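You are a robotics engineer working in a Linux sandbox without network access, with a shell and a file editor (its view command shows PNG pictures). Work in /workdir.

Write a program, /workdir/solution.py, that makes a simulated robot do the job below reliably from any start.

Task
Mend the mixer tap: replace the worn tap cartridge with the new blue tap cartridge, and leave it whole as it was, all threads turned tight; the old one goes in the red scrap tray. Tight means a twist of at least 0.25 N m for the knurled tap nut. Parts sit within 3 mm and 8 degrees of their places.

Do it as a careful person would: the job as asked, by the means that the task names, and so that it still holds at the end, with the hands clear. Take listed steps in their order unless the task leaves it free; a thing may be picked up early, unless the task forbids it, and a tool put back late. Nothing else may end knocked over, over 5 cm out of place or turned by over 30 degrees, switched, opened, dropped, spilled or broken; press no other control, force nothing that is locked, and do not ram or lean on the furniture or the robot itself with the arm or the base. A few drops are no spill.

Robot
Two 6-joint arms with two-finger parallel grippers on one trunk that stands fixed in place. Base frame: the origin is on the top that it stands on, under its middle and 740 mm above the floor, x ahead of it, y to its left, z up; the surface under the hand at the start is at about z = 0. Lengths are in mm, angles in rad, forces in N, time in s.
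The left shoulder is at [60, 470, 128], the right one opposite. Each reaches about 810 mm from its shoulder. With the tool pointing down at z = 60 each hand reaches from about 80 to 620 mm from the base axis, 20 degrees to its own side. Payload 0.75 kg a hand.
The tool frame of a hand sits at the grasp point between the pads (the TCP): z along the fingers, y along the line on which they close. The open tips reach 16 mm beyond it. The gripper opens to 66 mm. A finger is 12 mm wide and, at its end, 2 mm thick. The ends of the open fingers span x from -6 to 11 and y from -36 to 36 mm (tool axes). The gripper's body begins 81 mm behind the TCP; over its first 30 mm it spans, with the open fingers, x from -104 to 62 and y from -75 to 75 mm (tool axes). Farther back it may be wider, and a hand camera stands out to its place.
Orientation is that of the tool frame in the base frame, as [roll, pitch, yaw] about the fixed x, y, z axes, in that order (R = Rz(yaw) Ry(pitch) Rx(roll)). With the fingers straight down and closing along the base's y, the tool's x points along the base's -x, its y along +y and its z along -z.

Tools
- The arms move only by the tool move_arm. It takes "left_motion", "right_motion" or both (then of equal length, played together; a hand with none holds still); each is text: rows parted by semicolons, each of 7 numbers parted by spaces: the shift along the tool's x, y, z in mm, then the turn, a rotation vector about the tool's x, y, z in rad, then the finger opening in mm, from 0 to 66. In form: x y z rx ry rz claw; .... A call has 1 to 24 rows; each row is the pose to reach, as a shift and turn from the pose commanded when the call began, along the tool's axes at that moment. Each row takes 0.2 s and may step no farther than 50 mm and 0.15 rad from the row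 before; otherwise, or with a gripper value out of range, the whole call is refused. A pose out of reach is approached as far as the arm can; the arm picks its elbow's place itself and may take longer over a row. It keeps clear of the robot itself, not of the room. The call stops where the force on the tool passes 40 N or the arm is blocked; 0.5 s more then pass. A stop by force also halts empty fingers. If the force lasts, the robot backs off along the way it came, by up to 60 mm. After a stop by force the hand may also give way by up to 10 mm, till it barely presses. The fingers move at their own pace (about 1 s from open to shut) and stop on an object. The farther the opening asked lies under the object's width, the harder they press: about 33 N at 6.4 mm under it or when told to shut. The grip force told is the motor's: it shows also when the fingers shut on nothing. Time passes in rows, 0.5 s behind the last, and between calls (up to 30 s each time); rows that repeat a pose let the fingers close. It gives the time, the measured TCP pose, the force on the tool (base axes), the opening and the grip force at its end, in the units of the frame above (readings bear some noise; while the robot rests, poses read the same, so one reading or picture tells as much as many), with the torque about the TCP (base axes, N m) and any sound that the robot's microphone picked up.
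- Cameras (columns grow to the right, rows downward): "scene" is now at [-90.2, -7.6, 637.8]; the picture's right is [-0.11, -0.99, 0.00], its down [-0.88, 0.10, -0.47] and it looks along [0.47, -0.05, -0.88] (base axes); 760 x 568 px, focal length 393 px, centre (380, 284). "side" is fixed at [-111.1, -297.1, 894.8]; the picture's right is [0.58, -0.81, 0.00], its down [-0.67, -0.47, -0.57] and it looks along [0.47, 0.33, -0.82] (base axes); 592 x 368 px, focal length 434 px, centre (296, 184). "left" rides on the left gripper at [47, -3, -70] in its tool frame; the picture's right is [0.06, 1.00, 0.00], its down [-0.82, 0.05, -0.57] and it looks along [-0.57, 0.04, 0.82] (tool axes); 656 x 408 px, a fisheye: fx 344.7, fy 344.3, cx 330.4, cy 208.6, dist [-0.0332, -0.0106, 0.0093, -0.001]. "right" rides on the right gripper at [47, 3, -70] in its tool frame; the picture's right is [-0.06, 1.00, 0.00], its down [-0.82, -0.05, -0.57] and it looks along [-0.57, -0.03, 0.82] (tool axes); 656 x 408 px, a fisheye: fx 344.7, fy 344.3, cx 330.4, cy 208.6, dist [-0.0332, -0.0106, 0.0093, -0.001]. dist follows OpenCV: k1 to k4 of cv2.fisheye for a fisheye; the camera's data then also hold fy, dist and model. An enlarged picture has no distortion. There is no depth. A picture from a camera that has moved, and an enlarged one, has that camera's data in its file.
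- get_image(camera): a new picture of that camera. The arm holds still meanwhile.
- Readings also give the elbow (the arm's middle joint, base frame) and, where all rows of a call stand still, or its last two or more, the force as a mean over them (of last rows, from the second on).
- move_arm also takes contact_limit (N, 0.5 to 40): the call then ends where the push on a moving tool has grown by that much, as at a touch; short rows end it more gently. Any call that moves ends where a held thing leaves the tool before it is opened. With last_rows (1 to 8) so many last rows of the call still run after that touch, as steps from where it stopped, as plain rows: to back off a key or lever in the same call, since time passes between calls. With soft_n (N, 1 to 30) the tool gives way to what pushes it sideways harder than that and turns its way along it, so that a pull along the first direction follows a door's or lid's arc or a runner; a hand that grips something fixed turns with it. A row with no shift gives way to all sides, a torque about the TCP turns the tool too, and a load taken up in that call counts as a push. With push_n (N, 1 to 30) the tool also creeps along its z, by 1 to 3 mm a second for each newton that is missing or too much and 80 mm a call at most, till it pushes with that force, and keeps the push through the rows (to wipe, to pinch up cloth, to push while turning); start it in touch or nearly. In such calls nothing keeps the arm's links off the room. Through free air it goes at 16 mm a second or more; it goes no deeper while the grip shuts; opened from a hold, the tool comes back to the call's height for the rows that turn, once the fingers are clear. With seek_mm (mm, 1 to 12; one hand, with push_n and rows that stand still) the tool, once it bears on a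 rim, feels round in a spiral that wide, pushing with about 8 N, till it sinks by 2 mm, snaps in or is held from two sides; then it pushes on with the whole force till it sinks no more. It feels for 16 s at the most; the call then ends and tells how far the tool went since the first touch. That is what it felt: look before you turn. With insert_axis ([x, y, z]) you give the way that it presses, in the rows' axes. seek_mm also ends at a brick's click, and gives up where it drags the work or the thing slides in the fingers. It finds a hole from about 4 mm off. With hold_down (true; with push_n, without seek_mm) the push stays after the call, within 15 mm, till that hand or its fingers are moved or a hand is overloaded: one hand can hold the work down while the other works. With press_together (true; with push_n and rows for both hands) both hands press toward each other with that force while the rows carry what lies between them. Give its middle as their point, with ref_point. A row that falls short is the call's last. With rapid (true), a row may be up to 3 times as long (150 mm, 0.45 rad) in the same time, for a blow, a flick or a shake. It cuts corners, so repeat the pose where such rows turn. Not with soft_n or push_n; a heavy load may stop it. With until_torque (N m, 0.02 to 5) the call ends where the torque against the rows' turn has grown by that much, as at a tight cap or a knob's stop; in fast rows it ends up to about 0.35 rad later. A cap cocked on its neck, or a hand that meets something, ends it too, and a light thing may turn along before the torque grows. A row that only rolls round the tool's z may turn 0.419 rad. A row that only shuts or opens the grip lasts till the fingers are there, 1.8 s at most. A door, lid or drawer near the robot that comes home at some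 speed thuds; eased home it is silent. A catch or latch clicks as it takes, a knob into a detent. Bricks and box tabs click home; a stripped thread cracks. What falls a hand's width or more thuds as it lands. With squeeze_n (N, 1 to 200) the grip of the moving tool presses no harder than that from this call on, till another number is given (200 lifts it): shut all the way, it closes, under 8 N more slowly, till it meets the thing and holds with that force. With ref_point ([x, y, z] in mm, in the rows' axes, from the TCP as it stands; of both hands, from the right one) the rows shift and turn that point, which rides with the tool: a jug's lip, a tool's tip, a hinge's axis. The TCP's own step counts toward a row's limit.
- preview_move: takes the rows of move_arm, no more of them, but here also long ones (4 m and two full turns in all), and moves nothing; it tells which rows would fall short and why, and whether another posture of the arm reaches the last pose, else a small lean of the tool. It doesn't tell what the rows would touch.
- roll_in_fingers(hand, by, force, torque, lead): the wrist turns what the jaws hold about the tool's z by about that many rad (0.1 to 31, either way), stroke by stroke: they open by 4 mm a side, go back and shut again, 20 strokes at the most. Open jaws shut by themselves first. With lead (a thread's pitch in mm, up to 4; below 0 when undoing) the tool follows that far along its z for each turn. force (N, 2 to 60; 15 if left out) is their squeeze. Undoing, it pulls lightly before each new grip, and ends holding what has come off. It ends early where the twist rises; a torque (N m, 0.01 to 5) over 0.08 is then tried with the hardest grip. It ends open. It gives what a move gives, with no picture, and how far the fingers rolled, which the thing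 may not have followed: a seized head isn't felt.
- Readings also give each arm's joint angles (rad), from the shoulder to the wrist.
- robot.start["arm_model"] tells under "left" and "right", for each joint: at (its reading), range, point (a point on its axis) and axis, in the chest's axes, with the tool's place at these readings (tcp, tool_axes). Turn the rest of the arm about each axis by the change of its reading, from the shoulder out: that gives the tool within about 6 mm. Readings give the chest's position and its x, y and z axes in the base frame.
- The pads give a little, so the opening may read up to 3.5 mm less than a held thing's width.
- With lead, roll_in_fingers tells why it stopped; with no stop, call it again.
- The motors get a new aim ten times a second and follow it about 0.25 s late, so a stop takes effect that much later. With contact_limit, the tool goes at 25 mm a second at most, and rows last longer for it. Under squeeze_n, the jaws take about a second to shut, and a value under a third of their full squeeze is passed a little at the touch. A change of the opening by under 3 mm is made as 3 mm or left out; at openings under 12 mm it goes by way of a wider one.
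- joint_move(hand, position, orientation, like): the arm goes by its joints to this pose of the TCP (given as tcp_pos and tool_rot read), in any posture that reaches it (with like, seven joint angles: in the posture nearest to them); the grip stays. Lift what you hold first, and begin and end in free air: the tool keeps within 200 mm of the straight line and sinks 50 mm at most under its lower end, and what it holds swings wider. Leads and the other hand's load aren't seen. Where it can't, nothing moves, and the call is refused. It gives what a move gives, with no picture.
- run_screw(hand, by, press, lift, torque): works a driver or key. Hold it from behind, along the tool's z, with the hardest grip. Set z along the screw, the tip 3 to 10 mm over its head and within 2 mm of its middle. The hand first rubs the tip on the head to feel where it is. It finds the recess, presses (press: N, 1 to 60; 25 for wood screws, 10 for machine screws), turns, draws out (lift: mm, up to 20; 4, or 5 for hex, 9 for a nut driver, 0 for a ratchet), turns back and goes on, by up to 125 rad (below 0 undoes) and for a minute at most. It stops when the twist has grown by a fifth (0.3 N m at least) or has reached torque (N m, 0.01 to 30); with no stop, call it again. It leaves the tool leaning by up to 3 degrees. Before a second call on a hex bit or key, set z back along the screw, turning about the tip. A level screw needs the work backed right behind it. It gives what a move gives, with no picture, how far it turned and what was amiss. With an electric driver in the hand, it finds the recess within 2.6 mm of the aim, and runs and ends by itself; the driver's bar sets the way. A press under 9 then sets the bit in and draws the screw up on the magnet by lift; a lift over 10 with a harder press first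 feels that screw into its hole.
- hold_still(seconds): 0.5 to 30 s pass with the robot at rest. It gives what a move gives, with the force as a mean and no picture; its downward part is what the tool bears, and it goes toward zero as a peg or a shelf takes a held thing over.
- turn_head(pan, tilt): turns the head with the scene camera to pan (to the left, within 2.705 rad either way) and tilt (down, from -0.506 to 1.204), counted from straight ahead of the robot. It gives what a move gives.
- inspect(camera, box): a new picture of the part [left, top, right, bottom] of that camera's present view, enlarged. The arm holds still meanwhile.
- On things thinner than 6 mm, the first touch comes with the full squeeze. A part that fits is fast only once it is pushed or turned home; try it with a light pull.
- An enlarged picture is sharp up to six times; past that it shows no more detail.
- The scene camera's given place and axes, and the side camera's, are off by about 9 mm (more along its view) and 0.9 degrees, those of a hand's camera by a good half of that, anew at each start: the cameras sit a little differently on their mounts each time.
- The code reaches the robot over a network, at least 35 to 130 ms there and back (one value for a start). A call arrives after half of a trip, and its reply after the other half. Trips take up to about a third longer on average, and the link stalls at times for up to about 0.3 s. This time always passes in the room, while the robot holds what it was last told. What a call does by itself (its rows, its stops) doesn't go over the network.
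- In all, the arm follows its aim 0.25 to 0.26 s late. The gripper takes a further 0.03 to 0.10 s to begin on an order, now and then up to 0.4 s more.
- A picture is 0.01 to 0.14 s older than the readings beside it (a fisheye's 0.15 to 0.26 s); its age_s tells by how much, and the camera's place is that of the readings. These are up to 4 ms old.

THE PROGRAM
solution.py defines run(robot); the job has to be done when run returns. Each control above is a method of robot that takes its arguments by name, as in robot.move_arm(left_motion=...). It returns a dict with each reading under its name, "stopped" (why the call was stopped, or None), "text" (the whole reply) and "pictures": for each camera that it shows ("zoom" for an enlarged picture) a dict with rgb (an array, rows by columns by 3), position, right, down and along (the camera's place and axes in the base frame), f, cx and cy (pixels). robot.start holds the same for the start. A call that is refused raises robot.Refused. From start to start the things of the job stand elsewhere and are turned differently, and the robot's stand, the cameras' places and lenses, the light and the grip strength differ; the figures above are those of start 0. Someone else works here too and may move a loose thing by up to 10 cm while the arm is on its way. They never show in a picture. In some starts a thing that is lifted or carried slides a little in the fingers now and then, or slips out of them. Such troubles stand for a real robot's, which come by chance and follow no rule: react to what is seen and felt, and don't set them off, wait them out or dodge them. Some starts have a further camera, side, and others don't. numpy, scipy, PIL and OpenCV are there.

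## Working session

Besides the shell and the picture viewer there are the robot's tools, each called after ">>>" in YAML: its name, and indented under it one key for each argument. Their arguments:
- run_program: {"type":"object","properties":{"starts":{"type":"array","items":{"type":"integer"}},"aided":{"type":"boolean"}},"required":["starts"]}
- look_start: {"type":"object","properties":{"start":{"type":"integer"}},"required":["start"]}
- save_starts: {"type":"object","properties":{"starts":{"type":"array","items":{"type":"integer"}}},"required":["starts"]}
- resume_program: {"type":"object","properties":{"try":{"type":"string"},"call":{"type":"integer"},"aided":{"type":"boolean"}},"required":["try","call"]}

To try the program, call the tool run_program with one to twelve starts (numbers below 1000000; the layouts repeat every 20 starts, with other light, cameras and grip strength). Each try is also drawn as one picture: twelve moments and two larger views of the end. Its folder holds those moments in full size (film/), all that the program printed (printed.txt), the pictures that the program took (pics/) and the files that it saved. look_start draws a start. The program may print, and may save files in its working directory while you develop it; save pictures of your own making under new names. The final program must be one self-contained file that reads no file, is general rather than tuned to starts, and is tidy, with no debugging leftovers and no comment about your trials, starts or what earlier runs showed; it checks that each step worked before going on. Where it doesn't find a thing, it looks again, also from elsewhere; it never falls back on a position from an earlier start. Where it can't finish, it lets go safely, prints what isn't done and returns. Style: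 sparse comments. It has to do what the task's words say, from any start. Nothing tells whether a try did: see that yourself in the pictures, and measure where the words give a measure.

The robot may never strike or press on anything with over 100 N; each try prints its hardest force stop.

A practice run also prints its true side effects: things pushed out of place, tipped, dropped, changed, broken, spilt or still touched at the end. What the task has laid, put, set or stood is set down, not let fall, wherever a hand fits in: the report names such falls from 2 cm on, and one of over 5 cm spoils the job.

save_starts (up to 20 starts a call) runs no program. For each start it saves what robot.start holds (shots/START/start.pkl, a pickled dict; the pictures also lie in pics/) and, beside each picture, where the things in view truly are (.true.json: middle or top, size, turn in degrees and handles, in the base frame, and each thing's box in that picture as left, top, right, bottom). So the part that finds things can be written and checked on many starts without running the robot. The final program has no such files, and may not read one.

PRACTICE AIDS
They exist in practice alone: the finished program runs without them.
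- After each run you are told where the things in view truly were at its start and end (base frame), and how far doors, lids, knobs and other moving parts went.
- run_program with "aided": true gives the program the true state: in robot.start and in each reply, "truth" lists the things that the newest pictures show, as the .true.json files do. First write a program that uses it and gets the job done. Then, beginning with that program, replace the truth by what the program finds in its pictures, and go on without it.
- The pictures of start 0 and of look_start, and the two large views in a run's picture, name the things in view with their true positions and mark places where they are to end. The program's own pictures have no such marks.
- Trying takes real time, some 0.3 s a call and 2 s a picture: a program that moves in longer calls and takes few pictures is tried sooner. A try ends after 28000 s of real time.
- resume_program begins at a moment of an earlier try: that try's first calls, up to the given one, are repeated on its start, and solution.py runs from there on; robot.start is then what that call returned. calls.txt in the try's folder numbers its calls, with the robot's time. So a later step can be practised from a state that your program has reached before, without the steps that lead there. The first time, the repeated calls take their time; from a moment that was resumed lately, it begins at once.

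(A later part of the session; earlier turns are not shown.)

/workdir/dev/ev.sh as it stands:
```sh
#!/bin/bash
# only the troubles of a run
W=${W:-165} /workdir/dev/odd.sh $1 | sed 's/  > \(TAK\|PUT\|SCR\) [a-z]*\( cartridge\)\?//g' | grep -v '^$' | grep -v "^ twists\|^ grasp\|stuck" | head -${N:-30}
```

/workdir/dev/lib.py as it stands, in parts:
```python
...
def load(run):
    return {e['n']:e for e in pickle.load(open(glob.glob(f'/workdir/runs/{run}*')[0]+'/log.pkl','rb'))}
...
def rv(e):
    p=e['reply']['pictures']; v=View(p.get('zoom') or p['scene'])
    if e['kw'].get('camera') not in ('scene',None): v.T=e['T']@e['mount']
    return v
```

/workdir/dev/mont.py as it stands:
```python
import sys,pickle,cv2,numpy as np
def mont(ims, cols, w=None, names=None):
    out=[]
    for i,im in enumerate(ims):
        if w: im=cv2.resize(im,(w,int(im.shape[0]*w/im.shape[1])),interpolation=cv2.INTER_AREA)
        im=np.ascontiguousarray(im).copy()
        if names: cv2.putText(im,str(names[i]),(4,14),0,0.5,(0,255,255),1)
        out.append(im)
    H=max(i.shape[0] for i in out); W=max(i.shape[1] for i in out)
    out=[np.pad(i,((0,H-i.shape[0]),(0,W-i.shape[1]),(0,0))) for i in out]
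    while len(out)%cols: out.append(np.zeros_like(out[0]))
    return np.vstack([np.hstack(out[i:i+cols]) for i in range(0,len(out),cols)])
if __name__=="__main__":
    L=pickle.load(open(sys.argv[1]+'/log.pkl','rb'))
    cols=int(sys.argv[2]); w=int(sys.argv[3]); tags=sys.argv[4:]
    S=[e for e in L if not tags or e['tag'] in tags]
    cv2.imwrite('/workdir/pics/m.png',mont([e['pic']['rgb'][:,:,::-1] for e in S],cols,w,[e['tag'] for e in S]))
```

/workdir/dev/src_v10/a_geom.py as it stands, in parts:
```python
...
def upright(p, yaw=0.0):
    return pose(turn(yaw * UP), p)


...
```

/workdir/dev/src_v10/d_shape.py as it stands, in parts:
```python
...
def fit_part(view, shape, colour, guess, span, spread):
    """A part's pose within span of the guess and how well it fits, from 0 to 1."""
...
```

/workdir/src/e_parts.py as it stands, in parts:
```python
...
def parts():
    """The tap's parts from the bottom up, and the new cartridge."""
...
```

```bash
cd /workdir; free -m; ls runs/036_start70; tail -5 runs/036_start70/printed.txt; tail -12 runs/036_start70/log.txt | sed 's/  */ /g' | cut -c1-240; echo; N=50 W=190 dev/ev.sh 036_start72
```

```text
               total        used        free      shared  buff/cache   available
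Mem:            3984         359        3641          13         213        3624
Swap:              0           0           0
calls.txt
film
film.png
log.txt
pics
printed.txt
record.pkl
solution.py
 #206 t=281.9 r turn_head {'pan': -0.25, 'tilt': 1.1} p=[278.3, -413.1, 296.8] w=29.9 g=0.0 F=[-0.7, -0.3, -0.9] T=[-0.06, -0.05, -0.05] 
 #207 t=283.0 r turn_head {'pan': -0.25, 'tilt': 1.1} p=[278.3, -413.1, 296.9] w=29.9 g=0.1 F=[-0.3, 0.1, -0.7] T=[-0.07, -0.11, -0.06] 
 #208 t=284.0 r hold_still {'seconds': 0.5} p=[278.3, -413.1, 296.9] w=29.9 g=0.1 F=[-1.2, 0.3, 0.9] T=[-0.01, -0.01, 0.0] 
 #209 pic {'camera': 'scene'}
 #210 pic {'left_motion': '7.0792 -23.6075 -107.4477 0.0347 0.0413 0.2310 66.0000; 13.3998 -47.5465 -89.1805 0.0756 0.0787 0.4587 66.0000; 19.7221 -71.4809 -70.9171 0.1225 0.1120 0.6826 66.0000; 26.0445 -95.4156 -52.6534 0.1758 0.1408 0.902
 preview 16 left hand would fall short: row 1 (row 1: joint 5 at its end (1 is at the shoulder); short by 5.0 mm and 0.017 rad; another posture of the arm reaches the last pose)
 #211 pic {'left_motion': '2.6805 -23.6991 -52.2054 0.0324 0.0412 0.2199 66.0000; 4.9619 -47.5706 -37.9094 0.0706 0.0786 0.4380 66.0000; 7.2435 -71.4421 -23.6176 0.1148 0.1121 0.6539 66.0000; 9.5252 -95.3137 -9.3259 0.1651 0.1413 0.8673 66.
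 grasp left [-31.4 -0.0 -17.3 | 39.9 0.0 -0.0] 1 0 46.0
 #212 t=288.9 l 18 [ 20.48 -227.71 74.18 0.57 0.2 1.98 46. ] p=[260.6, 184.7, 222.1] w=46.1 g=0.0 F=[-4.3, 1.8, -2.6] T=[-0.03, -0.14, 0.07] 
 #213 t=292.8 l 16 [-77.09 104.12 138.79 0.24 -0.22 1.05 46. ] p=[251.8, 53.6, 87.4] w=46.1 g=0.1 F=[0.9, -0.6, 2.6] T=[0.05, 0.19, -0.08] 
 #214 t=293.6 l 1 [-2.11 0.61 3.62 -0. -0.01 0.01 46. ] p=[247.0, 53.3, 84.5] w=46.1 g=0.0 F=[1.3, -2.3, 1.9] T=[0.16, 0.07, -0.12] 
 #215 pic {'camera': 'left', 'box': [110, 0, 550, 240]}

 ! DROP nut [-1.4 -28.6 215.0 | 0.3 -0.8 178.0] -0.0
 #275 t=335.9 r 18 [-109.24 181.35 -178.13 -0.01 -0.01 0.03 39. ] p=[235.5, -74.9, 224.9] w=38.7 heard: thud
 ! RECOVER nut the nut slipped out of the fingers [-14.6 -26.2 226.8 | -0.2 0.0 179.9]
 SEATED nut [0.2 0.1 -3.5 | 0.7 0.2 -0.0] 0.4 TRUE c=-89 -97 14 foot=0 yaw=-175 tilt=180
 search nut [166.88 -145.15 20. ] 0.02 0.49 0.24 0.60 [157.6 -144.8 0.0 | 0.0 0.0 -0.7] TRUE c=160 -146 14 foot=0 yaw=-175 tilt=180
 search nut [100.72 -205.82 20. ] 0.02 0.00 0.00 0.00 [96.4 -189.9 0.0 | 0.0 0.0 -0.7] TRUE c=160 -146 14 foot=0 yaw=-175 tilt=180
 on table nut [168.9 -155.1 -2.7 | -0.5 1.1 -150.7] 0.53 TRUE c=160 -146 14 foot=0 yaw=-175 tilt=180
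 in hand nut [-12.0 0.1 23.2 | 37.9 -0.3 180.0] 0.53 at [-80.4 -106.3 48.7 | 0.5 -1.7 30.5] TRUE c=-89 -97 38 foot=24 yaw=-175 tilt=179 [0.53]
 in hand nut [-11.8 0.2 23.0 | 37.6 -0.6 -180.0] 0.45 at [43.0 -259.3 54.5 | 57.1 -0.5 159.0] TRUE c=48 -254 56 foot=22 yaw=-1 tilt=93 [0.45, 0.36, 0.39]
 in hand nut [-12.5 -0.1 0.9 | 40.0 -0.1 -0.0] 0.73 at [42.0 -249.4 50.8 | 57.3 0.2 -156.3] TRUE c=48 -253 48 foot=16 yaw=1 tilt=91 [0.73]
 #344 t=421.1 r 18 [160.43 29.17 -152.09 -0.2 -0.28 -1.35 39. ] p=[301.1, -274.0, 261.8] w=39.0 heard: thud | stopped in row 17 (right hand): the held thing left the tool; 
 ! RECOVER nut the nut slipped out of the fingers [58.3 -221.6 268.7 | -37.8 12.9 -117.6]
 search nut [254.85 -247.42 20. ] 0.02 0.00 0.00 0.00 [258.3 -267.4 0.0 | 0.0 0.0 -0.7] TRUE c=662 -148 14 foot=0 yaw=29 tilt=180
 search nut [233.64 -286.07 20. ] 0.02 0.00 0.00 0.00 [247.7 -278.5 0.0 | 0.0 0.0 -0.7] TRUE c=662 -148 14 foot=0 yaw=29 tilt=180
 search nut [142.73 -182.28 20. ] 0.02 0.00 0.00 0.00 [166.0 -183.6 0.0 | 0.0 0.0 -0.7] TRUE c=662 -148 14 foot=0 yaw=29 tilt=180
 search nut [446.73 -123.57 20. ] 0.02 0.10 0.42 0.12 [470.9 -128.2 0.0 | 0.0 0.0 80.0] TRUE c=662 -148 14 foot=0 yaw=29 tilt=180
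 search nut [504.09 -161.1 20. ] 0.02 0.08 0.37 0.12 [496.3 -197.8 0.0 | 0.0 0.0 75.1] TRUE c=662 -148 14 foot=0 yaw=29 tilt=180
 search nut [255.24 -250.53 20. ] 0.02 0.00 0.00 0.00 [262.3 -260.4 0.0 | 0.0 0.0 -0.7] TRUE c=662 -148 14 foot=0 yaw=29 tilt=180
 search nut [328.29 -328.4 20. ] 0.02 0.00 0.00 0.00 [340.5 -328.8 0.0 | 0.0 0.0 -0.7] TRUE c=662 -148 14 foot=0 yaw=29 tilt=180
 search nut [232.49 -285.51 20. ] 0.02 0.00 0.00 0.00 [243.1 -278.3 0.0 | 0.0 0.0 -0.7] TRUE c=662 -148 14 foot=0 yaw=29 tilt=180
 search nut [461.77 -191.95 20. ] 0.02 0.16 0.44 0.10 [451.3 -188.7 0.0 | 0.0 0.0 74.0] TRUE c=662 -148 14 foot=0 yaw=29 tilt=180
 search nut [127.26 -204.27 20. ] 0.02 0.00 0.00 0.00 [154.7 -191.4 0.0 | 0.0 0.0 -0.7] TRUE c=662 -148 14 foot=0 yaw=29 tilt=180
 search nut [250.54 -246.04 20. ] 0.02 0.00 0.00 0.00 [271.5 -269.4 0.0 | 0.0 0.0 -0.7] TRUE c=662 -148 14 foot=0 yaw=29 tilt=180
 search nut [239.82 -288.7 20. ] 0.02 0.00 0.00 0.00 [250.6 -280.8 0.0 | 0.0 0.0 -0.7] TRUE c=662 -148 14 foot=0 yaw=29 tilt=180
 search nut [436.61 -167.93 20. ] 0.02 0.13 0.26 0.12 [434.9 -172.9 0.0 | 0.0 0.0 79.1] TRUE c=662 -148 14 foot=0 yaw=29 tilt=180
 search nut [144.28 -181.87 20. ] 0.02 0.00 0.00 0.00 [164.6 -181.1 0.0 | 0.0 0.0 -0.7] TRUE c=662 -148 14 foot=0 yaw=29 tilt=180
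 search nut [483.32 -191.43 20. ] 0.02 0.07 0.52 0.07 [468.2 -159.7 0.0 | 0.0 0.0 -102.7] TRUE c=662 -148 14 foot=0 yaw=29 tilt=180
 ! RECOVER nut the nut is out of reach [36.3 -360.1 303.4 | 0.1 0.1 -178.7]
 SEATED nut [3.9 0.2 -6.2 | -0.0 0.1 0.0] 0.47 TRUE c=413 -99 14 foot=0 yaw=29 tilt=180
 search nut [460.85 -184.63 20. ] 0.02 0.06 0.37 0.01 [458.2 -187.5 0.0 | 0.0 0.0 74.7] TRUE c=662 -148 14 foot=0 yaw=29 tilt=180
 search nut [442.12 -114.46 20. ] 0.02 0.13 0.31 0.11 [463.0 -127.1 0.0 | 0.0 0.0 79.9] TRUE c=662 -148 14 foot=0 yaw=29 tilt=180
 search nut [540.54 -134.67 20. ] 0.02 0.12 0.46 0.10 [508.4 -134.8 0.0 | 0.0 0.0 79.9] TRUE c=662 -148 14 foot=0 yaw=29 tilt=180
 search nut [538.66 -191.28 20. ] 0.02 0.15 0.28 0.14 [510.9 -200.7 0.0 | 0.0 0.0 76.2] TRUE c=662 -148 14 foot=0 yaw=29 tilt=180
 search nut [439.65 -60.37 20. ] 0.02 0.05 0.11 0.09 [458.0 -67.5 0.0 | 0.0 0.0 -113.7] TRUE c=662 -148 14 foot=0 yaw=29 tilt=180
 search nut [460.32 -188.96 20. ] 0.02 0.16 0.48 0.13 [451.3 -189.1 0.0 | 0.0 0.0 73.5] TRUE c=662 -148 14 foot=0 yaw=29 tilt=180
 ! RECOVER nut the nut is out of reach [38.0 -359.1 297.4 | -0.2 0.9 -179.3]
 SEATED nut [4.2 0.2 -6.5 | -0.1 0.1 0.0] 0.45 TRUE c=413 -99 14 foot=0 yaw=29 tilt=180
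 search nut [466.27 -212.31 20. ] 0.02 0.00 0.10 0.00 [460.2 -178.2 0.0 | 0.0 0.0 -104.5] TRUE c=662 -148 14 foot=0 yaw=29 tilt=180
 search nut [432.76 -166.91 20. ] 0.02 -0.04 0.30 -0.07 [438.6 -174.7 0.0 | 0.0 0.0 76.8] TRUE c=662 -148 14 foot=0 yaw=29 tilt=180
 search nut [447.92 -124.91 20. ] 0.02 0.12 0.35 0.12 [469.5 -129.7 0.0 | 0.0 0.0 78.3] TRUE c=662 -148 14 foot=0 yaw=29 tilt=180
 search nut [540.36 -179.93 20. ] 0.02 0.11 0.26 0.13 [516.6 -175.2 0.0 | 0.0 0.0 -104.9] TRUE c=662 -148 14 foot=0 yaw=29 tilt=180
 search nut [534.95 -121.84 20. ] 0.02 0.15 0.46 0.17 [508.8 -135.6 0.0 | 0.0 0.0 79.8] TRUE c=662 -148 14 foot=0 yaw=29 tilt=180
 search nut [458.53 -188.17 20. ] 0.02 0.03 0.37 0.03 [451.3 -189.3 0.0 | 0.0 0.0 73.5] TRUE c=662 -148 14 foot=0 yaw=29 tilt=180
 search nut [497.44 -149.57 20. ] 0.02 0.11 0.40 0.12 [507.3 -115.2 0.0 | 0.0 0.0 -102.7] TRUE c=662 -148 14 foot=0 yaw=29 tilt=180
 ! RECOVER nut the nut is out of reach [35.5 -360.4 297.4 | 0.2 0.8 -179.3]
 SEATED nut [3.8 0.3 -5.4 | -0.1 0.2 0.0] 0.45 TRUE c=413 -99 14 foot=0 yaw=29 tilt=180
 search nut [538.4 -124.71 20. ] 0.02 0.04 0.35 0.13 [508.4 -134.8 0.0 | 0.0 0.0 80.0] TRUE c=662 -148 14 foot=0 yaw=29 tilt=180
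 search nut [539.97 -182.43 20. ] 0.02 0.10 0.27 0.12 [516.4 -176.1 0.0 | 0.0 0.0 -105.0] TRUE c=662 -148 14 foot=0 yaw=29 tilt=180
 search nut [511.22 -202.53 20. ] 0.02 0.11 0.48 0.10 [496.1 -197.8 0.0 | 0.0 0.0 75.0] TRUE c=662 -148 14 foot=0 yaw=29 tilt=180
 search nut [443.11 -120.97 20. ] 0.02 0.12 0.45 0.11 [470.7 -129.1 0.0 | 0.0 0.0 79.7] TRUE c=662 -148 14 foot=0 yaw=29 tilt=180
```

```bash
cd /workdir && cat > dev/x13.py <<'E'
exec(open('/workdir/dev/lib.py').read())
import resource
say=lambda *a:None
e=None
with open('/workdir/runs/036_start70/record.pkl','rb') as f:
    while True:
        try: e=pickle.load(f)
        except Exception: break
print(e['n'],resource.getrusage(0).ru_maxrss//1024); v=rv(e); p=parts()[0]
t=time.time(); X,q=fit_part(v,p.sides[1],'wood',upright([150,53,0]),(40,40,7,.05,.05,.01),(20,20,20,.05,.05,1)); print(q,time.time()-t,resource.getrusage(0).ru_maxrss//1024,'MB')
E
python dev/x13.py; grep -n "DROP\|RECOVER\|left the tool\|passed its limit\|^PUT\|^TAKE\|^SCRAP\| grasp\| spot\| down" runs/036_start73/log.txt | sed 's/  */ /g; s/\[[-0-9. ]*\] p=/p=/; s/ g=.*F=/ F=/; s/ T=.*stopped in/ stopped/; s/(the readings.*//' | cut -c1-150 | sed -n '/PUT ON dome/,$p' | head -90
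```

```text
215 104
0.792156862745098 6.09259557723999 860 MB
566:PUT ON dome
569: grasp right [0.0 0.0 0.0 | 0.0 0.0 0.0] 0 0 66
634:PUT ON lever
637: grasp right [0.0 0.0 0.0 | -0.0 0.0 0.0] 0 0 46.0
662:! DROP lever [-12.5 4.1 230.8 | 0.2 2.0 -177.7] 0.0
664:! RECOVER lever the lever slipped out of the fingers [1.2 -0.4 226.9 | 0.4 1.1 179.8]
683: grasp right [5.6 -0.0 23.2 | -29.9 0.0 0.0] 2 2 40.0
694: #521 t=669.0 r 1 p=[91.0, -128.7, 29.9] w=39.6 F=[1.3, 1.5, -1.8] stopped row 1 (right hand): the force on the tool passed its limit at 40 N 
708: grasp right [5.6 -0.0 23.2 | -29.9 0.0 0.0] 2 2 40.0
720: #542 t=726.4 r 1 p=[89.5, -130.5, 35.4] w=39.8 F=[0.9, 1.0, -0.4] stopped row 1 (right hand): the force on the tool passed its limit at 40 N 
732: grasp right [5.6 -0.0 23.2 | -29.9 0.0 0.0] 2 2 40.0
744: #562 t=766.9 r 1 p=[90.3, -130.2, 34.0] w=39.8 F=[-0.4, 2.9, -2.7] stopped row 1 (right hand): the force on the tool passed its limit at 40 N 
756: grasp right [5.6 -0.0 23.2 | -29.9 0.0 0.0] 2 2 40.0
769: #583 t=809.4 r 1 p=[88.7, -127.5, 26.1] w=39.8 F=[0.8, 4.0, -2.5] stopped row 1 (right hand): the force on the tool passed its limit at 40 N 
781: grasp right [5.6 -0.0 23.2 | -29.9 0.0 0.0] 2 2 40.0
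793: #603 t=846.4 r 1 p=[91.0, -128.4, 32.5] w=39.6 F=[0.3, 1.3, -2.1] stopped row 1 (right hand): the force on the tool passed its limit at 40 N 
809: grasp right [5.6 -0.0 23.2 | -29.9 0.0 0.0] 2 2 40.0
822: #626 t=917.7 r 1 p=[88.5, -126.7, 23.4] w=39.6 F=[-0.3, -1.6, 0.9] stopped row 1 (right hand): the force on the tool passed its limit at 45 N 
836: grasp right [5.6 -0.0 23.2 | -29.9 0.0 0.0] 2 2 40.0
849: #648 t=970.6 r 1 p=[94.7, -125.8, 28.2] w=39.8 F=[0.2, 3.9, -2.2] stopped row 1 (right hand): the force on the tool passed its limit at 42 N 
870: grasp right [8.2 0.0 21.7 | -29.9 0.0 180.0] 2 2 40.0
900: spot [244.0 -272.0 0.0 | 0.0 0.0 -45.2] 134.3148001080717
907: #695 t=1077.4 r 1 p=[263.2, -268.9, 37.3] w=31.2 F=[-0.5, -1.0, 5.8] stopped row 1 (right hand): the force on the tool passed its limit at 44 N 
913: down [249.0 -273.9 12.6 | -0.7 -0.8 -46.0] TRUE c=264 -286 51 foot=0 yaw=-46 tilt=108
920: grasp right [8.4 -0.0 21.5 | -41.1 0.0 0.0] 2 1 46.0
945: spot [244.0 -272.0 0.0 | 0.0 0.0 -0.2] 134.3148001080717
956: down [244.6 -272.9 -6.2 | -0.3 0.3 0.7] TRUE c=257 -268 51 foot=0 yaw=2 tilt=88
961: grasp right [16.1 0.0 -2.3 | -39.9 0.0 0.0] 1 0 46.0
969:! RECOVER lever the lever could not be picked up [161.7 -162.2 113.1 | -41.3 -0.7 178.9]
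1014: grasp right [-8.1 -0.0 20.7 | 43.1 0.0 -0.0] 1 0 46.0
1073: grasp right [-7.0 -0.0 7.5 | 57.3 0.0 -180.0] 1 1 46.0
1096: spot [68.0 -200.0 0.0 | 0.0 0.0 -45.2] 138.80465717717112
1106: down [67.6 -200.2 2.3 | 0.2 -0.0 -45.0] TRUE c=77 -212 51 foot=0 yaw=-45 tilt=89
1111: grasp right [16.1 0.0 -2.3 | -39.9 0.0 0.0] 1 0 46.0
1131: grasp right [-7.6 -0.0 22.1 | 39.9 0.0 -0.0] 1 0 46.0
1157: grasp right [16.1 0.0 -2.3 | -39.9 0.0 0.0] 1 0 46.0
1182: grasp right [-7.6 -0.0 22.1 | 39.9 0.0 -0.0] 1 0 46.0
1243: grasp right [6.2 25.9 10.8 | 2.2 -57.2 4.4] 3 1 36.0
1304: grasp right [7.6 -0.0 22.1 | -37.8 0.0 0.0] 2 1 46.0
1379:! RECOVER lever the lever is out of reach [76.6 -299.0 297.4 | -1.1 0.6 -179.8]
1450:! RECOVER lever the lever is out of reach [77.8 -297.4 296.9 | -0.8 0.6 -179.9]
1511: grasp right [1.5 0.0 24.4 | -0.0 0.0 180.0] 2 2 46.0
1582:! RECOVER lever the lever is out of reach [75.1 -300.0 295.8 | -0.9 0.5 -179.9]
1644: grasp right [2.5 -0.0 24.3 | -16.9 0.0 0.0] 2 2 46.0
1716:! RECOVER lever the lever is out of reach [75.7 -297.4 297.0 | -1.2 0.6 180.0]
1777: grasp right [1.5 0.0 24.4 | -0.0 0.0 180.0] 2 2 46.0
1821: grasp right [16.1 0.0 -2.3 | -39.9 0.0 0.0] 1 0 46.0
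```

```bash
cd /workdir && wc -l src/*.py && cat src/d_shape.py && cat dev/x13.py
```

```text
  100 src/a_geom.py
  238 src/b_view.py
  211 src/c_arm.py
  154 src/d_shape.py
   95 src/e_parts.py
   79 src/f_scene.py
  694 src/g_job.py
 1571 total
# ---------------------------------------------------------------- the parts' shapes

class Shape:
    """A turned profile of (radius, z) corners, and bars between two ends of (x, half width, low z, high z)."""

    def __init__(self, profile=(), bars=(), dots=(), marks=()):
        self.profile = np.reshape(profile, (-1, 2)).astype(float)
        self.bars = np.reshape(bars, (-1, 2, 4)).astype(float)
        self.solid = np.zeros((900, 400), np.uint8)
        if len(profile):
            cv2.fillPoly(self.solid, [np.round(self.profile * 10).astype(np.int32)], 1)
            self.solid = cv2.erode(self.solid, np.ones((3, 3)), borderType=cv2.BORDER_REFLECT)
            self.solid[:2] = 0
        lines = [self.line(a, b) for a, b in zip(marks, np.roll(marks, 1, 0))]
        for r, *middle in [(r, 0, 0, z) for r, z in self.profile if r > 0] + list(dots):
            a = np.linspace(0, 2 * np.pi, int(3 * r + 12), endpoint=False)
            radial = np.stack([np.cos(a), np.sin(a), 0 * a], 1)
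            lines.append(np.c_[r * radial + middle, np.cross(UP, radial)])
        for bar in self.bars:
            a, b = np.array([[[x, w, low], [x, w, high], [x, -w, high], [x, -w, low]] for x, w, low, high in bar])
            for k in range(4):
                lines += [self.line(a[k], b[k]), self.line(a[k - 1], a[k]), self.line(b[k - 1], b[k])]
        self.lines = np.vstack(lines)
        self.place(np.eye(4))

    def place(self, frame):
        self.frame, self.points = frame, apply(frame, self.lines[:, :3])
        self.height, self.radius = self.points[:, 2].max(), norm(self.points[:, :2], axis=1).max()
        self.middle = 0.8 * self.height * UP
        self.size = norm(self.points - self.middle, axis=1).max()

    def resting(self, tipped):
        """The shape as it lies on a flat top when it is tipped like that."""
        other = copy.copy(self)
        other.place(shift(z=-apply(tipped, self.points)[:, 2].min()) @ tipped)
        return other

    @staticmethod
    def line(a, b):
        count = max(1, int(norm(b - a) / 1.5))
        t = (np.arange(count)[:, None] + 0.5) / count
        return np.c_[a + t * (b - a), np.tile(unit(b - a), (count, 1))]

    def contains(self, points):
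        r, z = np.hypot(points[..., 0], points[..., 1]), points[..., 2]
        out = self.solid[np.clip(z * 10 + 0.5, 0, 899).astype(int), np.clip(r * 10 + 0.5, 0, 399).astype(int)] > 0
        for a, b in self.bars:
            t = (points[..., 0] - a[0]) / (b[0] - a[0])
            w, low, high = (a[k] + t * (b[k] - a[k]) for k in (1, 2, 3))
            out |= (abs(t - 0.5) < 0.499) & (abs(points[..., 1]) < w - 0.05) & (z > low + 0.05) & (z < high - 0.05)
        return out

    def edges(self, eye):
        """Points and directions of the edges and outlines that show from the eye."""
        lines, eye = [self.lines], apply(inv(self.frame), eye)
        for (r, z), (r2, z2) in zip(self.profile, self.profile[1:]):
            if 0 < r == r2 < norm(eye[:2]) and z2 > z + 3:
                for side in (-1, 1):
                    p = turn(side * np.arccos(r / norm(eye[:2])) * UP) @ (r * unit(eye * [1, 1, 0]))
                    lines.append(self.line(p + z * UP, p + z2 * UP))
        lines = np.vstack(lines)
        rays = lines[:, None, :3] + unit(eye - lines[:, None, :3]) * np.arange(0.4, 100, 0.8)[:, None]
        lines = lines[~self.contains(rays).any(1)]
        across = unit(lines[:, :3] - eye) @ np.linalg.svd(eye[None])[2][1:].T * norm(eye)
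        lines = lines[np.sort(np.unique(np.round(across / 1.8), axis=0, return_index=True)[1])]
        return apply(self.frame, lines[:, :3]), lines[:, 3:] @ self.frame[:3, :3].T


def crossings(view, T, P, D):
    uv = view.pix(apply(T, P))
    d = view.pix(apply(T, P + 0.2 * D)) - uv
    return uv, np.stack([d[:, 1], -d[:, 0]], 1) / np.maximum(norm(d, axis=1, keepdims=True), 1e-6)


def slope(image, uv, n, step):
    return norm(sample(image, uv + step * n) - sample(image, uv - step * n), axis=-1)


def best_guess(view, shape, guesses, blur):
    """Of poses that differ little, the one whose edges fall best on the picture's, and its score."""
    guesses = inv(view.T) @ np.array(guesses)
    P, D = shape.edges(inv(guesses[len(guesses) // 2])[:3, 3])
    P, D = P[::1 + len(P) // 150], D[::1 + len(P) // 150]
    moved = lambda points: view.pix(points @ guesses[:, :3, :3].transpose(0, 2, 1) + guesses[:, None, :3, 3])
    uv = moved(P)
    n = unit((moved(P + 0.2 * D) - uv)[..., ::-1] * [1, -1] + 1e-9)
    image = cv2.GaussianBlur(view.log, (0, 0), blur)
    across, along = slope(image, uv, n, blur), slope(image, uv, n[..., ::-1] * [1, -1], blur)
    score = (np.minimum(across, 0.3) - np.minimum(along, 0.3)) * view.shows(uv) * sample(view.fresh, uv)
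    return view.T @ guesses[score.mean(1).argmax()], score.mean(1).max()


def fit_shape(view, shape, guess, prior, spread, reaches=(5, 3, 2, 1.5)):
    """Refines a pose on the picture's edges. spread: how far it may differ from the prior, in its own axes."""
    X = guess
    for reach in reaches:
        T = inv(view.T) @ X
        P, D = shape.edges(inv(T)[:3, 3])
        uv, n = crossings(view, T, P, D)
        steps = np.arange(-reach - 1.5, reach + 1.6, 0.5)
        v = profiles(view.log, uv, n, steps)
        rise = norm(v[:, 4:] - v[:, :-4], axis=-1)
        before, here, after = rise[:, :-2], rise[:, 1:-1], rise[:, 2:]
        merit = (here >= before) * (here > after) * np.minimum(here, 0.4) * np.exp(-(steps[3:-3] / reach) ** 2)
        i, k = np.arange(len(P)), merit.argmax(1)
        part = (after - before)[i, k] / np.maximum(2 * here - before - after, 1e-6)[i, k]
        seen = uv + (steps[3:-3][k] + 0.25 * np.clip(part, -1, 1))[:, None] * n
        shown = view.shows(uv, 5)
        ok = shown & (merit[i, k] > 0) & (here[i, k] > 0.09) & (sample(view.fresh, uv[None])[0] > 0.5)

        def residuals(x):
            E = inv(prior) @ X @ nudge(x)
            off = np.r_[E[:3, 3], rotvec(E[:3, :3])] / spread
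            return np.r_[((view.pix(apply(T @ nudge(x), P)) - seen) * n).sum(1)[ok], off * (1 + abs(off))]

        fit = solve(residuals, soft=0.5)
        X = X @ nudge(fit.x)
    return X, (abs(fit.fun[:-6]) < 0.8).sum() / max(shown.sum(), 40)


def around(T, centre, span, step):
    """Poses on a grid about T, turned about a point of its own."""
    ranges = [np.linspace(-a, a, 2 * int(round(a / b)) + 1) * (a >= b / 2) for a, b in zip(span, step)]
    grid = np.stack(np.meshgrid(*ranges), -1).reshape(-1, 6)
    E = np.tile(np.eye(4), (len(grid), 1, 1))
    E[:, :3, :3] = turn(grid[:, 3:])
    E[:, :3, 3] = grid[:, :3] + centre - E[:, :3, :3] @ centre
    return T @ E


def scan(view, shape, X, span, size, limit=np.inf):
    """The best pose on a grid of that size within the span."""
    step = np.array([1, 1, 1, 1 / shape.size, 1 / shape.size, 1 / shape.radius])
    scale = view.f / norm(apply(X, shape.middle) - view.T[:3, 3])
    poses = around(X, shape.middle, np.minimum(span, limit * step), size * step)
    return best_guess(view, shape, poses, max(1.0, 0.45 * size * scale))


def best(fits):
    return max(fits, key=lambda fit: fit[1])


def fit_part(view, shape, colour, guess, span, spread):
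    """A part's pose within span of the guess and how well it fits, from 0 to 1."""
    spread, rough = np.array(spread, float), scan(view, shape, guess, span, 3.5)[0]
    starts = [guess] + [scan(view, shape, X, span, 1.2, 3.5)[0] for X in (guess, rough)]
    X, quality = best(fit_shape(view, shape, X, guess, spread) for X in starts)
    if span[5]:
        turned = best_guess(view, shape, [X @ spin(a) for a in np.linspace(-0.4, 0.4, 41)], 1.5)[0]
        X, quality = best([(X, quality), fit_shape(view, shape, turned, guess, spread, (2, 1.5))])
    inside = view.covered(apply(X, shape.points))
    return X, quality * (inside.any() and view.mask(colour)[inside].mean() > 0.15)


exec(open('/workdir/dev/lib.py').read())
import resource
say=lambda *a:None
e=None
with open('/workdir/runs/036_start70/record.pkl','rb') as f:
    while True:
        try: e=pickle.load(f)
        except Exception: break
print(e['n'],resource.getrusage(0).ru_maxrss//1024); v=rv(e); p=parts()[0]
t=time.time(); X,q=fit_part(v,p.sides[1],'wood',upright([150,53,0]),(40,40,7,.05,.05,.01),(20,20,20,.05,.05,1)); print(q,time.time()-t,resource.getrusage(0).ru_maxrss//1024,'MB')
```

```bash
cd /workdir && cat src/a_geom.py src/b_view.py
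```

```text
"""Mend the mixer tap: strip it, swap the cartridge, build it up again."""
import collections
import contextlib
import copy
import itertools
import re

import cv2
import numpy as np
from scipy.optimize import least_squares
from scipy.spatial.transform import Rotation

inv = np.linalg.inv
norm = np.linalg.norm
DOWN = np.diag([-1.0, 1.0, -1.0])
UP = np.array([0.0, 0.0, 1.0])


class Trouble(Exception):
    """A step did not work."""


class Lost(Trouble):
    """The part is no longer in the fingers."""


# ---------------------------------------------------------------- geometry

def turn(vector):
    return Rotation.from_rotvec(vector).as_matrix()


def rotvec(R):
    return Rotation.from_matrix(R).as_rotvec()


def pose(R=np.eye(3), p=(0, 0, 0)):
    T = np.eye(4)
    T[:3, :3], T[:3, 3] = R, p
    return T


def shift(x=0.0, y=0.0, z=0.0):
    return pose(p=(x, y, z))


def nudge(v):
    return pose(turn(v[3:6]), v[:3])


def upright(p, yaw=0.0):
    return pose(turn(yaw * UP), p)


def pitch(angle):
    return pose(turn([0, angle, 0]))


def bank(angle):
    return pose(turn([angle, 0, 0]))


def spin(angle):
    return pose(turn(angle * UP))


def downward(p, yaw=0.0):
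    return pose(turn(yaw * UP) @ DOWN, p)


def apply(T, points):
    return np.asarray(points, float) @ T[:3, :3].T + T[:3, 3]


def gap(A, B):
    """Shift and turn from pose A to pose B, in the outer frame's axes."""
    return np.r_[B[:3, 3] - A[:3, 3], rotvec(B[:3, :3] @ A[:3, :3].T)]


def blend(A, B, t):
    d = gap(A, B) * t
    return pose(turn(d[3:]) @ A[:3, :3], A[:3, 3] + d[:3])


def heading(T):
    return np.arctan2(T[1, 0], T[0, 0])


def wrap(a):
    return (a + np.pi) % (2 * np.pi) - np.pi


def unit(v):
    return v / norm(v, axis=-1, keepdims=True)


def block(*ranges):
    return np.stack(np.meshgrid(*[np.linspace(*r) for r in ranges]), -1).reshape(-1, len(ranges))


# ---------------------------------------------------------------- pictures

COLOURS = {"mat": ((-0.09, 0.055), (-0.06, 0.1)), "red": ((0.41, 2), (-0.25, 0.15)), "blue": ((-1, 0.07), (-2, -0.2)),
           "brass": ((0.08, 0.38), (0.24, 2)), "wood": ((0.16, 0.38), (-0.02, 0.22)), "grey": ((0.055, 0.17), (-0.18, -0.01)),
           "warm": ((0.08, 0.38), (0.02, 2))}


class View:
    """An undistorted picture. T: the camera's pose; fresh: the pixels where a missing part may show."""

    def __init__(self, picture):
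        self.rgb = picture["rgb"].astype(np.float32)
        self.f = picture["f"]
        self.c = np.array([picture["cx"], picture["cy"]]) - 0.5
        u, _, vt = np.linalg.svd(np.array([picture[k] for k in ("right", "down", "along")], float).T)
        self.T = pose(u @ vt, picture["position"])
        self.h, self.w = self.rgb.shape[:2]
        self.log = np.log(cv2.GaussianBlur(self.rgb, (0, 0), 0.6) + 14)
        r, g, b = np.moveaxis(cv2.GaussianBlur(self.rgb, (0, 0), 0.8) + 6, -1, 0)
        red, yellow = (r - g) / (r + g), (g - b) / (g + b)
        overexposed = np.clip((r - 245) / 10, 0, 1)
        red += overexposed * np.maximum(0, np.minimum(0.15, 0.8 * yellow) - red)
        mat = (yellow - red > 0.1) & (red < -0.01) & (yellow < 0.22) & (g > 35)
        self.light, self.fresh = g, np.ones_like(g)
        self.red = red - np.median(np.r_[red[mat], [-0.11] * 999])
        self.yellow = yellow - np.median(np.r_[yellow[mat], [0.09] * 999])

    def mask(self, colour):
        """Colours are told by their difference from the green mat's."""
        (a, b), (c, d) = COLOURS[colour]
        return ((self.red > a) & (self.red < b) & (self.yellow > c) & (self.yellow < d)).astype(np.float32)

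    def pix(self, q):
        return self.f * q[..., :2] / np.maximum(q[..., 2:], 1.0) + self.c

    def project(self, points, T=None):
        return self.pix(apply(inv(self.T if T is None else T), points))

    def on_plane(self, uv, z):
        uv = np.asarray(uv, float)
        d = np.concatenate([(uv - self.c) / self.f, np.ones(uv.shape[:-1] + (1,))], -1) @ self.T[:3, :3].T
        return self.T[:3, 3] + d * (z - self.T[2, 3]) / d[..., 2:]

    def within(self, other):
        """For each pixel, where the other view shows the same point of the table."""
        return other.project(self.on_plane(np.stack(np.meshgrid(np.arange(self.w), np.arange(self.h)), -1), 0))

    def shows(self, uv, margin=2):
        return (uv > margin).all(-1) & (uv < np.array([self.w, self.h]) - 1 - margin).all(-1)

    def covered(self, points):
        """The pixels within the points' outline."""
        outline = cv2.convexHull(self.project(points).clip(-4000, 4000).astype(np.int32))
        return cv2.fillConvexPoly(np.zeros((self.h, self.w), np.uint8), outline, 1) > 0

    def normals(self, T, points, along, outward):
        uv = self.project(points, T)
        d = self.project(points + 0.2 * along, T) - uv
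        n = unit(np.stack([d[:, 1], -d[:, 0]], 1))
        flip = ((self.project(points + 0.2 * outward, T) - uv) * n).sum(1) < 0
        return uv, np.where(flip[:, None], -n, n)


def sample(image, uv):
    grid = uv.reshape(-1, uv.shape[-2], 2).astype(np.float32)
    parts = [cv2.remap(image, grid[i:i + 30000], None, cv2.INTER_LINEAR, borderMode=cv2.BORDER_REPLICATE)
             for i in range(0, len(grid), 30000)]
    return np.concatenate(parts).reshape(uv.shape[:-1] + image.shape[2:])


def profiles(image, uv, n, steps):
    """Values along each normal, averaged over a strip three pixels wide."""
    side = np.stack([-n[:, 1], n[:, 0]], 1)[:, None]
    line = uv[:, None] + steps[..., None] * n[:, None]
    return sum(sample(image, line + j * side) for j in (-1, 0, 1)) / 3


def edge_middle(image, uv, n):
    """Moves points that lie near a step edge onto it, to a fraction of a pixel."""
    d = profiles(image, uv, n, np.arange(-3, 3.1, 0.5))
    a, b = d[:, :2].mean(1, keepdims=True), d[:, -2:].mean(1, keepdims=True)
    part = (d - b) / np.where(abs(a - b) < 1e-3, 1e-3, a - b)
    return uv + np.clip(part[:, 2:-2].sum(1) * 0.5 - 2.25, -2, 2)[:, None] * n


def solve(residuals, size=6, soft=0.3):
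    scale = np.array([1, 1, 1, 0.005, 0.005, 0.005])[:size]
    return least_squares(residuals, np.zeros(size), loss="soft_l1", f_scale=soft, x_scale=scale, max_nfev=30)


# ---------------------------------------------------------------- camera mount

def finger_outline(width):
    """Points, directions and outer sides of the open fingers' edges, in the tool frame."""
    points, along, outward = [], [], []
    for side in (-1, 1):
        far = np.array([-1.55, side * width / 2, 16])
        near = far + [10.2, side * 0.68, 0]
        for start, d, n, t in ((far, [1, 0, 0], [0, 0, 1], np.linspace(1.5, 8.7, 10)),
                               (far, [-0.167, 0, -1], [-1, -side, 0], np.linspace(2, 28, 20)),
                               (near, [0.249, side * 0.284, -1], [0, 0, 1], np.linspace(1.5, 14, 12))):
            points += list(start + t[:, None] * d)
            along += [d] * len(t)
            outward += [n] * len(t)
    return np.array(points), np.array(along, float), np.array(outward, float)


def fit_mount(view, given, width):
    """The hand camera's true pose in the tool frame, from the fingers in its picture."""
    P, D, N = finger_outline(width)
    grey = np.log(view.light + 4)
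    soft = cv2.GaussianBlur(grey, (0, 0), 2)
    _, n = view.normals(given, P, D, N)
    a = np.arange(-11, 11.1, 0.7)
    grid = np.stack(np.meshgrid(a, a, np.arange(-13, 13.1, 1.3)), -1).reshape(-1, 1, 3)
    uv = view.pix(apply(inv(given), P) - grid)
    score = np.clip(sample(soft, uv + 3 * n) - sample(soft, uv - 3 * n), -0.3, 0.3) * view.shows(uv)
    X = given @ pose(p=grid[score.mean(1).argmax(), 0])
    for reach in (8, 4, 2):
        uv, n = view.normals(X, P, D, N)
        steps = np.arange(-reach - 1, reach + 1.1, 0.5)
        values = profiles(grey, uv, n, steps)
        rise = values[:, 4:] - values[:, :-4]
        seen = edge_middle(view.rgb[..., 1].copy(), uv + steps[2:-2][rise.argmax(1), None] * n, n)
        ok = (rise.max(1) > 0.12) & view.shows(seen, 4)

        def residuals(x):
            moved = X @ nudge(x)
            return np.r_[((view.project(P, moved) - seen) * n).sum(1)[ok], gap(given, moved)[3:] / 0.004]

        fit = solve(residuals)
        X = X @ nudge(fit.x)
    return X if (abs(fit.fun[:-3]) < 0.8).sum() > 0.7 * len(P) else None


# ---------------------------------------------------------------- the tap's board

BOARD = np.array([70.0, 75.0, 18.0])
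SPOUT = np.array([-124.0, 16.0, 85.4])
SCREWS = np.array([[x, y, 18.6] for x in (-58, 58) for y in (-63, 63)])


def board_outline(eye, count):
    points, outward = [], []
    for k in (0, 1):
        for side in (-1, 1):
            p, n = np.zeros((count, 3)), np.zeros((count, 3))
            p[:, k], n[:, k] = side * BOARD[k], side
            p[:, 1 - k] = np.linspace(-0.94, 0.94, count) * BOARD[1 - k]
            p[:, 2] = -0.8 if side * eye[k] > BOARD[k] else BOARD[2] - 1
            points.append(p)
            outward.append(n)
    return np.vstack(points), np.cross(np.vstack(outward), UP), np.vstack(outward)


def search_board(view, T, span):
    P, _, N = board_outline(T[:3, 3], 16)
    wood, green = (cv2.GaussianBlur(view.mask(colour), (0, 0), 2.5) for colour in ("wood", "mat"))
    lean = np.radians(np.arange(-span, span + 0.1, 0.8))
    roll = np.radians(np.arange(-0.8 * span, 0.8 * span + 0.1, 1.6))
    turns = turn(np.stack(np.meshgrid(lean, lean, roll), -1).reshape(-1, 3)) @ T[:3, :3]
    best = (-1.0, T)
    for dz in np.linspace(-1.5, 1.5, 5) * span:
        eye = T[:3, 3] + dz * UP
        inner, outer = (view.pix((P + s * N - eye) @ turns) for s in (-4, 4))
        score = (sample(wood, inner) * sample(green, outer) * view.shows(outer)).mean(1)
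        if score.max() > best[0]:
            best = (score.max(), pose(turns[score.argmax()], eye))
    return best[1]


def find_screws(view, T):
    a = np.arange(-8, 8.01, 0.25)
    grid = np.stack(np.meshgrid(a, a, [0.0]), -1)[:, :, 0]
    r = norm(grid, axis=-1)
    points, seen = [], []
    for screw in SCREWS:
        uv = view.project(screw + grid, T)
        colour = sample(view.rgb, uv) + 6
        warm = (colour[..., 0] - colour[..., 2]) / (colour[..., 0] + colour[..., 2])
        ring, core = warm[(r > 6.5) & (r < 8)], np.median(warm[r < 1.5])
        if view.shows(uv).all() and ring.std() < 0.03 and np.median(ring) - core > 0.1:
            weight = np.clip(2 * (np.median(ring) - warm) / (np.median(ring) - core) - 0.5, 0, 1) * (r < 6.5)
            points.append(screw)
            seen.append(view.project(screw + (grid * weight[..., None]).sum((0, 1)) / weight.sum(), T))
    return np.reshape(points, (-1, 3)), np.reshape(seen, (-1, 2))


def find_spout(view, T):
    """The spout's two long edges: their points, normals and places in the picture."""
    x = np.linspace(-118, -32, 30)
    P = np.array([[a, side * SPOUT[1], SPOUT[2]] for side in (-1, 1) for a in x])
    uv, n = view.normals(T, P, np.array([1.0, 0, 0]), P * [0, 1, 0])
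    steps = np.arange(11, -9.1, -0.5)
    v = profiles(view.log, uv, n, steps)
    change = norm(v[:, 2:] - v[:, :-2], axis=-1)
    peak = (change[:, 1:-1] > 0.12) & (change[:, 1:-1] > change[:, 2:])
    i, k = np.arange(len(P)), peak.argmax(1)
    a, b, c = (change[i, k + j] for j in range(3))
    at = steps[2:-2][k] - 0.25 * np.clip((c - a) / np.maximum(2 * b - a - c, 1e-6), -1, 1)
    ok = peak.any(1) & (abs(at) < 7.5) & view.shows(uv, 4) & (sample(view.red, uv + 10 * n) < 0.37)
    ok = np.tile(ok[:30] & ok[30:] & (abs(at[:30] + at[30:]) < 3.5), 2)
    return P[ok], n[ok], (uv + at[:, None] * n)[ok]


def fit_board(view, guess, span, spout):
    """The camera's pose in the tap's frame and its information matrix, or None."""
    T = search_board(view, guess, span)
    contrast = view.rgb[..., 0] - view.rgb[..., 1]
    for reach in (12, 6, 3, 2):
        P, D, N = board_outline(T[:3, 3], 40)
        uv, n = view.normals(T, P, D, N)
        steps = np.arange(-reach - 3, reach + 3.1, 0.5)
        v = profiles(view.red, uv, n, steps)
        fall = (v[:, 4:-8] - v[:, 8:-4]) * ((v[:, :-12] > 0.14) & (v[:, :-12] < 0.37) & (v[:, 12:] < 0.06))
        seen = edge_middle(contrast, uv + steps[6:-6][fall.argmax(1), None] * n, n)
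        ok = (fall.max(1) > 0.05) & view.shows(seen, 5)
        if ok.sum() < 40:
            return None
        screws, spots = find_screws(view, T) if reach < 4 else (SCREWS[:0], seen[:0])
        Q, m, marks = find_spout(view, T)
        weight = 0.5 * (spout and reach < 4 and abs(T[1, 3]) < 14 and len(Q) > 12)

        def residuals(x):
            moved = T @ nudge(x)
            wide = np.reshape(((view.project(Q, moved) - marks) * m).sum(1), (2, -1))
            return np.r_[((view.project(P, moved) - seen) * n).sum(1)[ok], weight * (wide[0] - wide[1]),
                         2 * (view.project(screws, moved) - spots).ravel(), gap(guess, moved)[:3] / 200]

        fit = solve(residuals)
        T = T @ nudge(fit.x)
    good = abs(fit.fun[:ok.sum()]) < 0.5
    sides = np.bincount(np.flatnonzero(ok)[good] // 40, minlength=4)
    if good.sum() < 55 or good.mean() < 0.75 or np.sort(sides)[1] < 8:
        return None
    return T, fit.jac.T @ fit.jac / 0.4 ** 2
```

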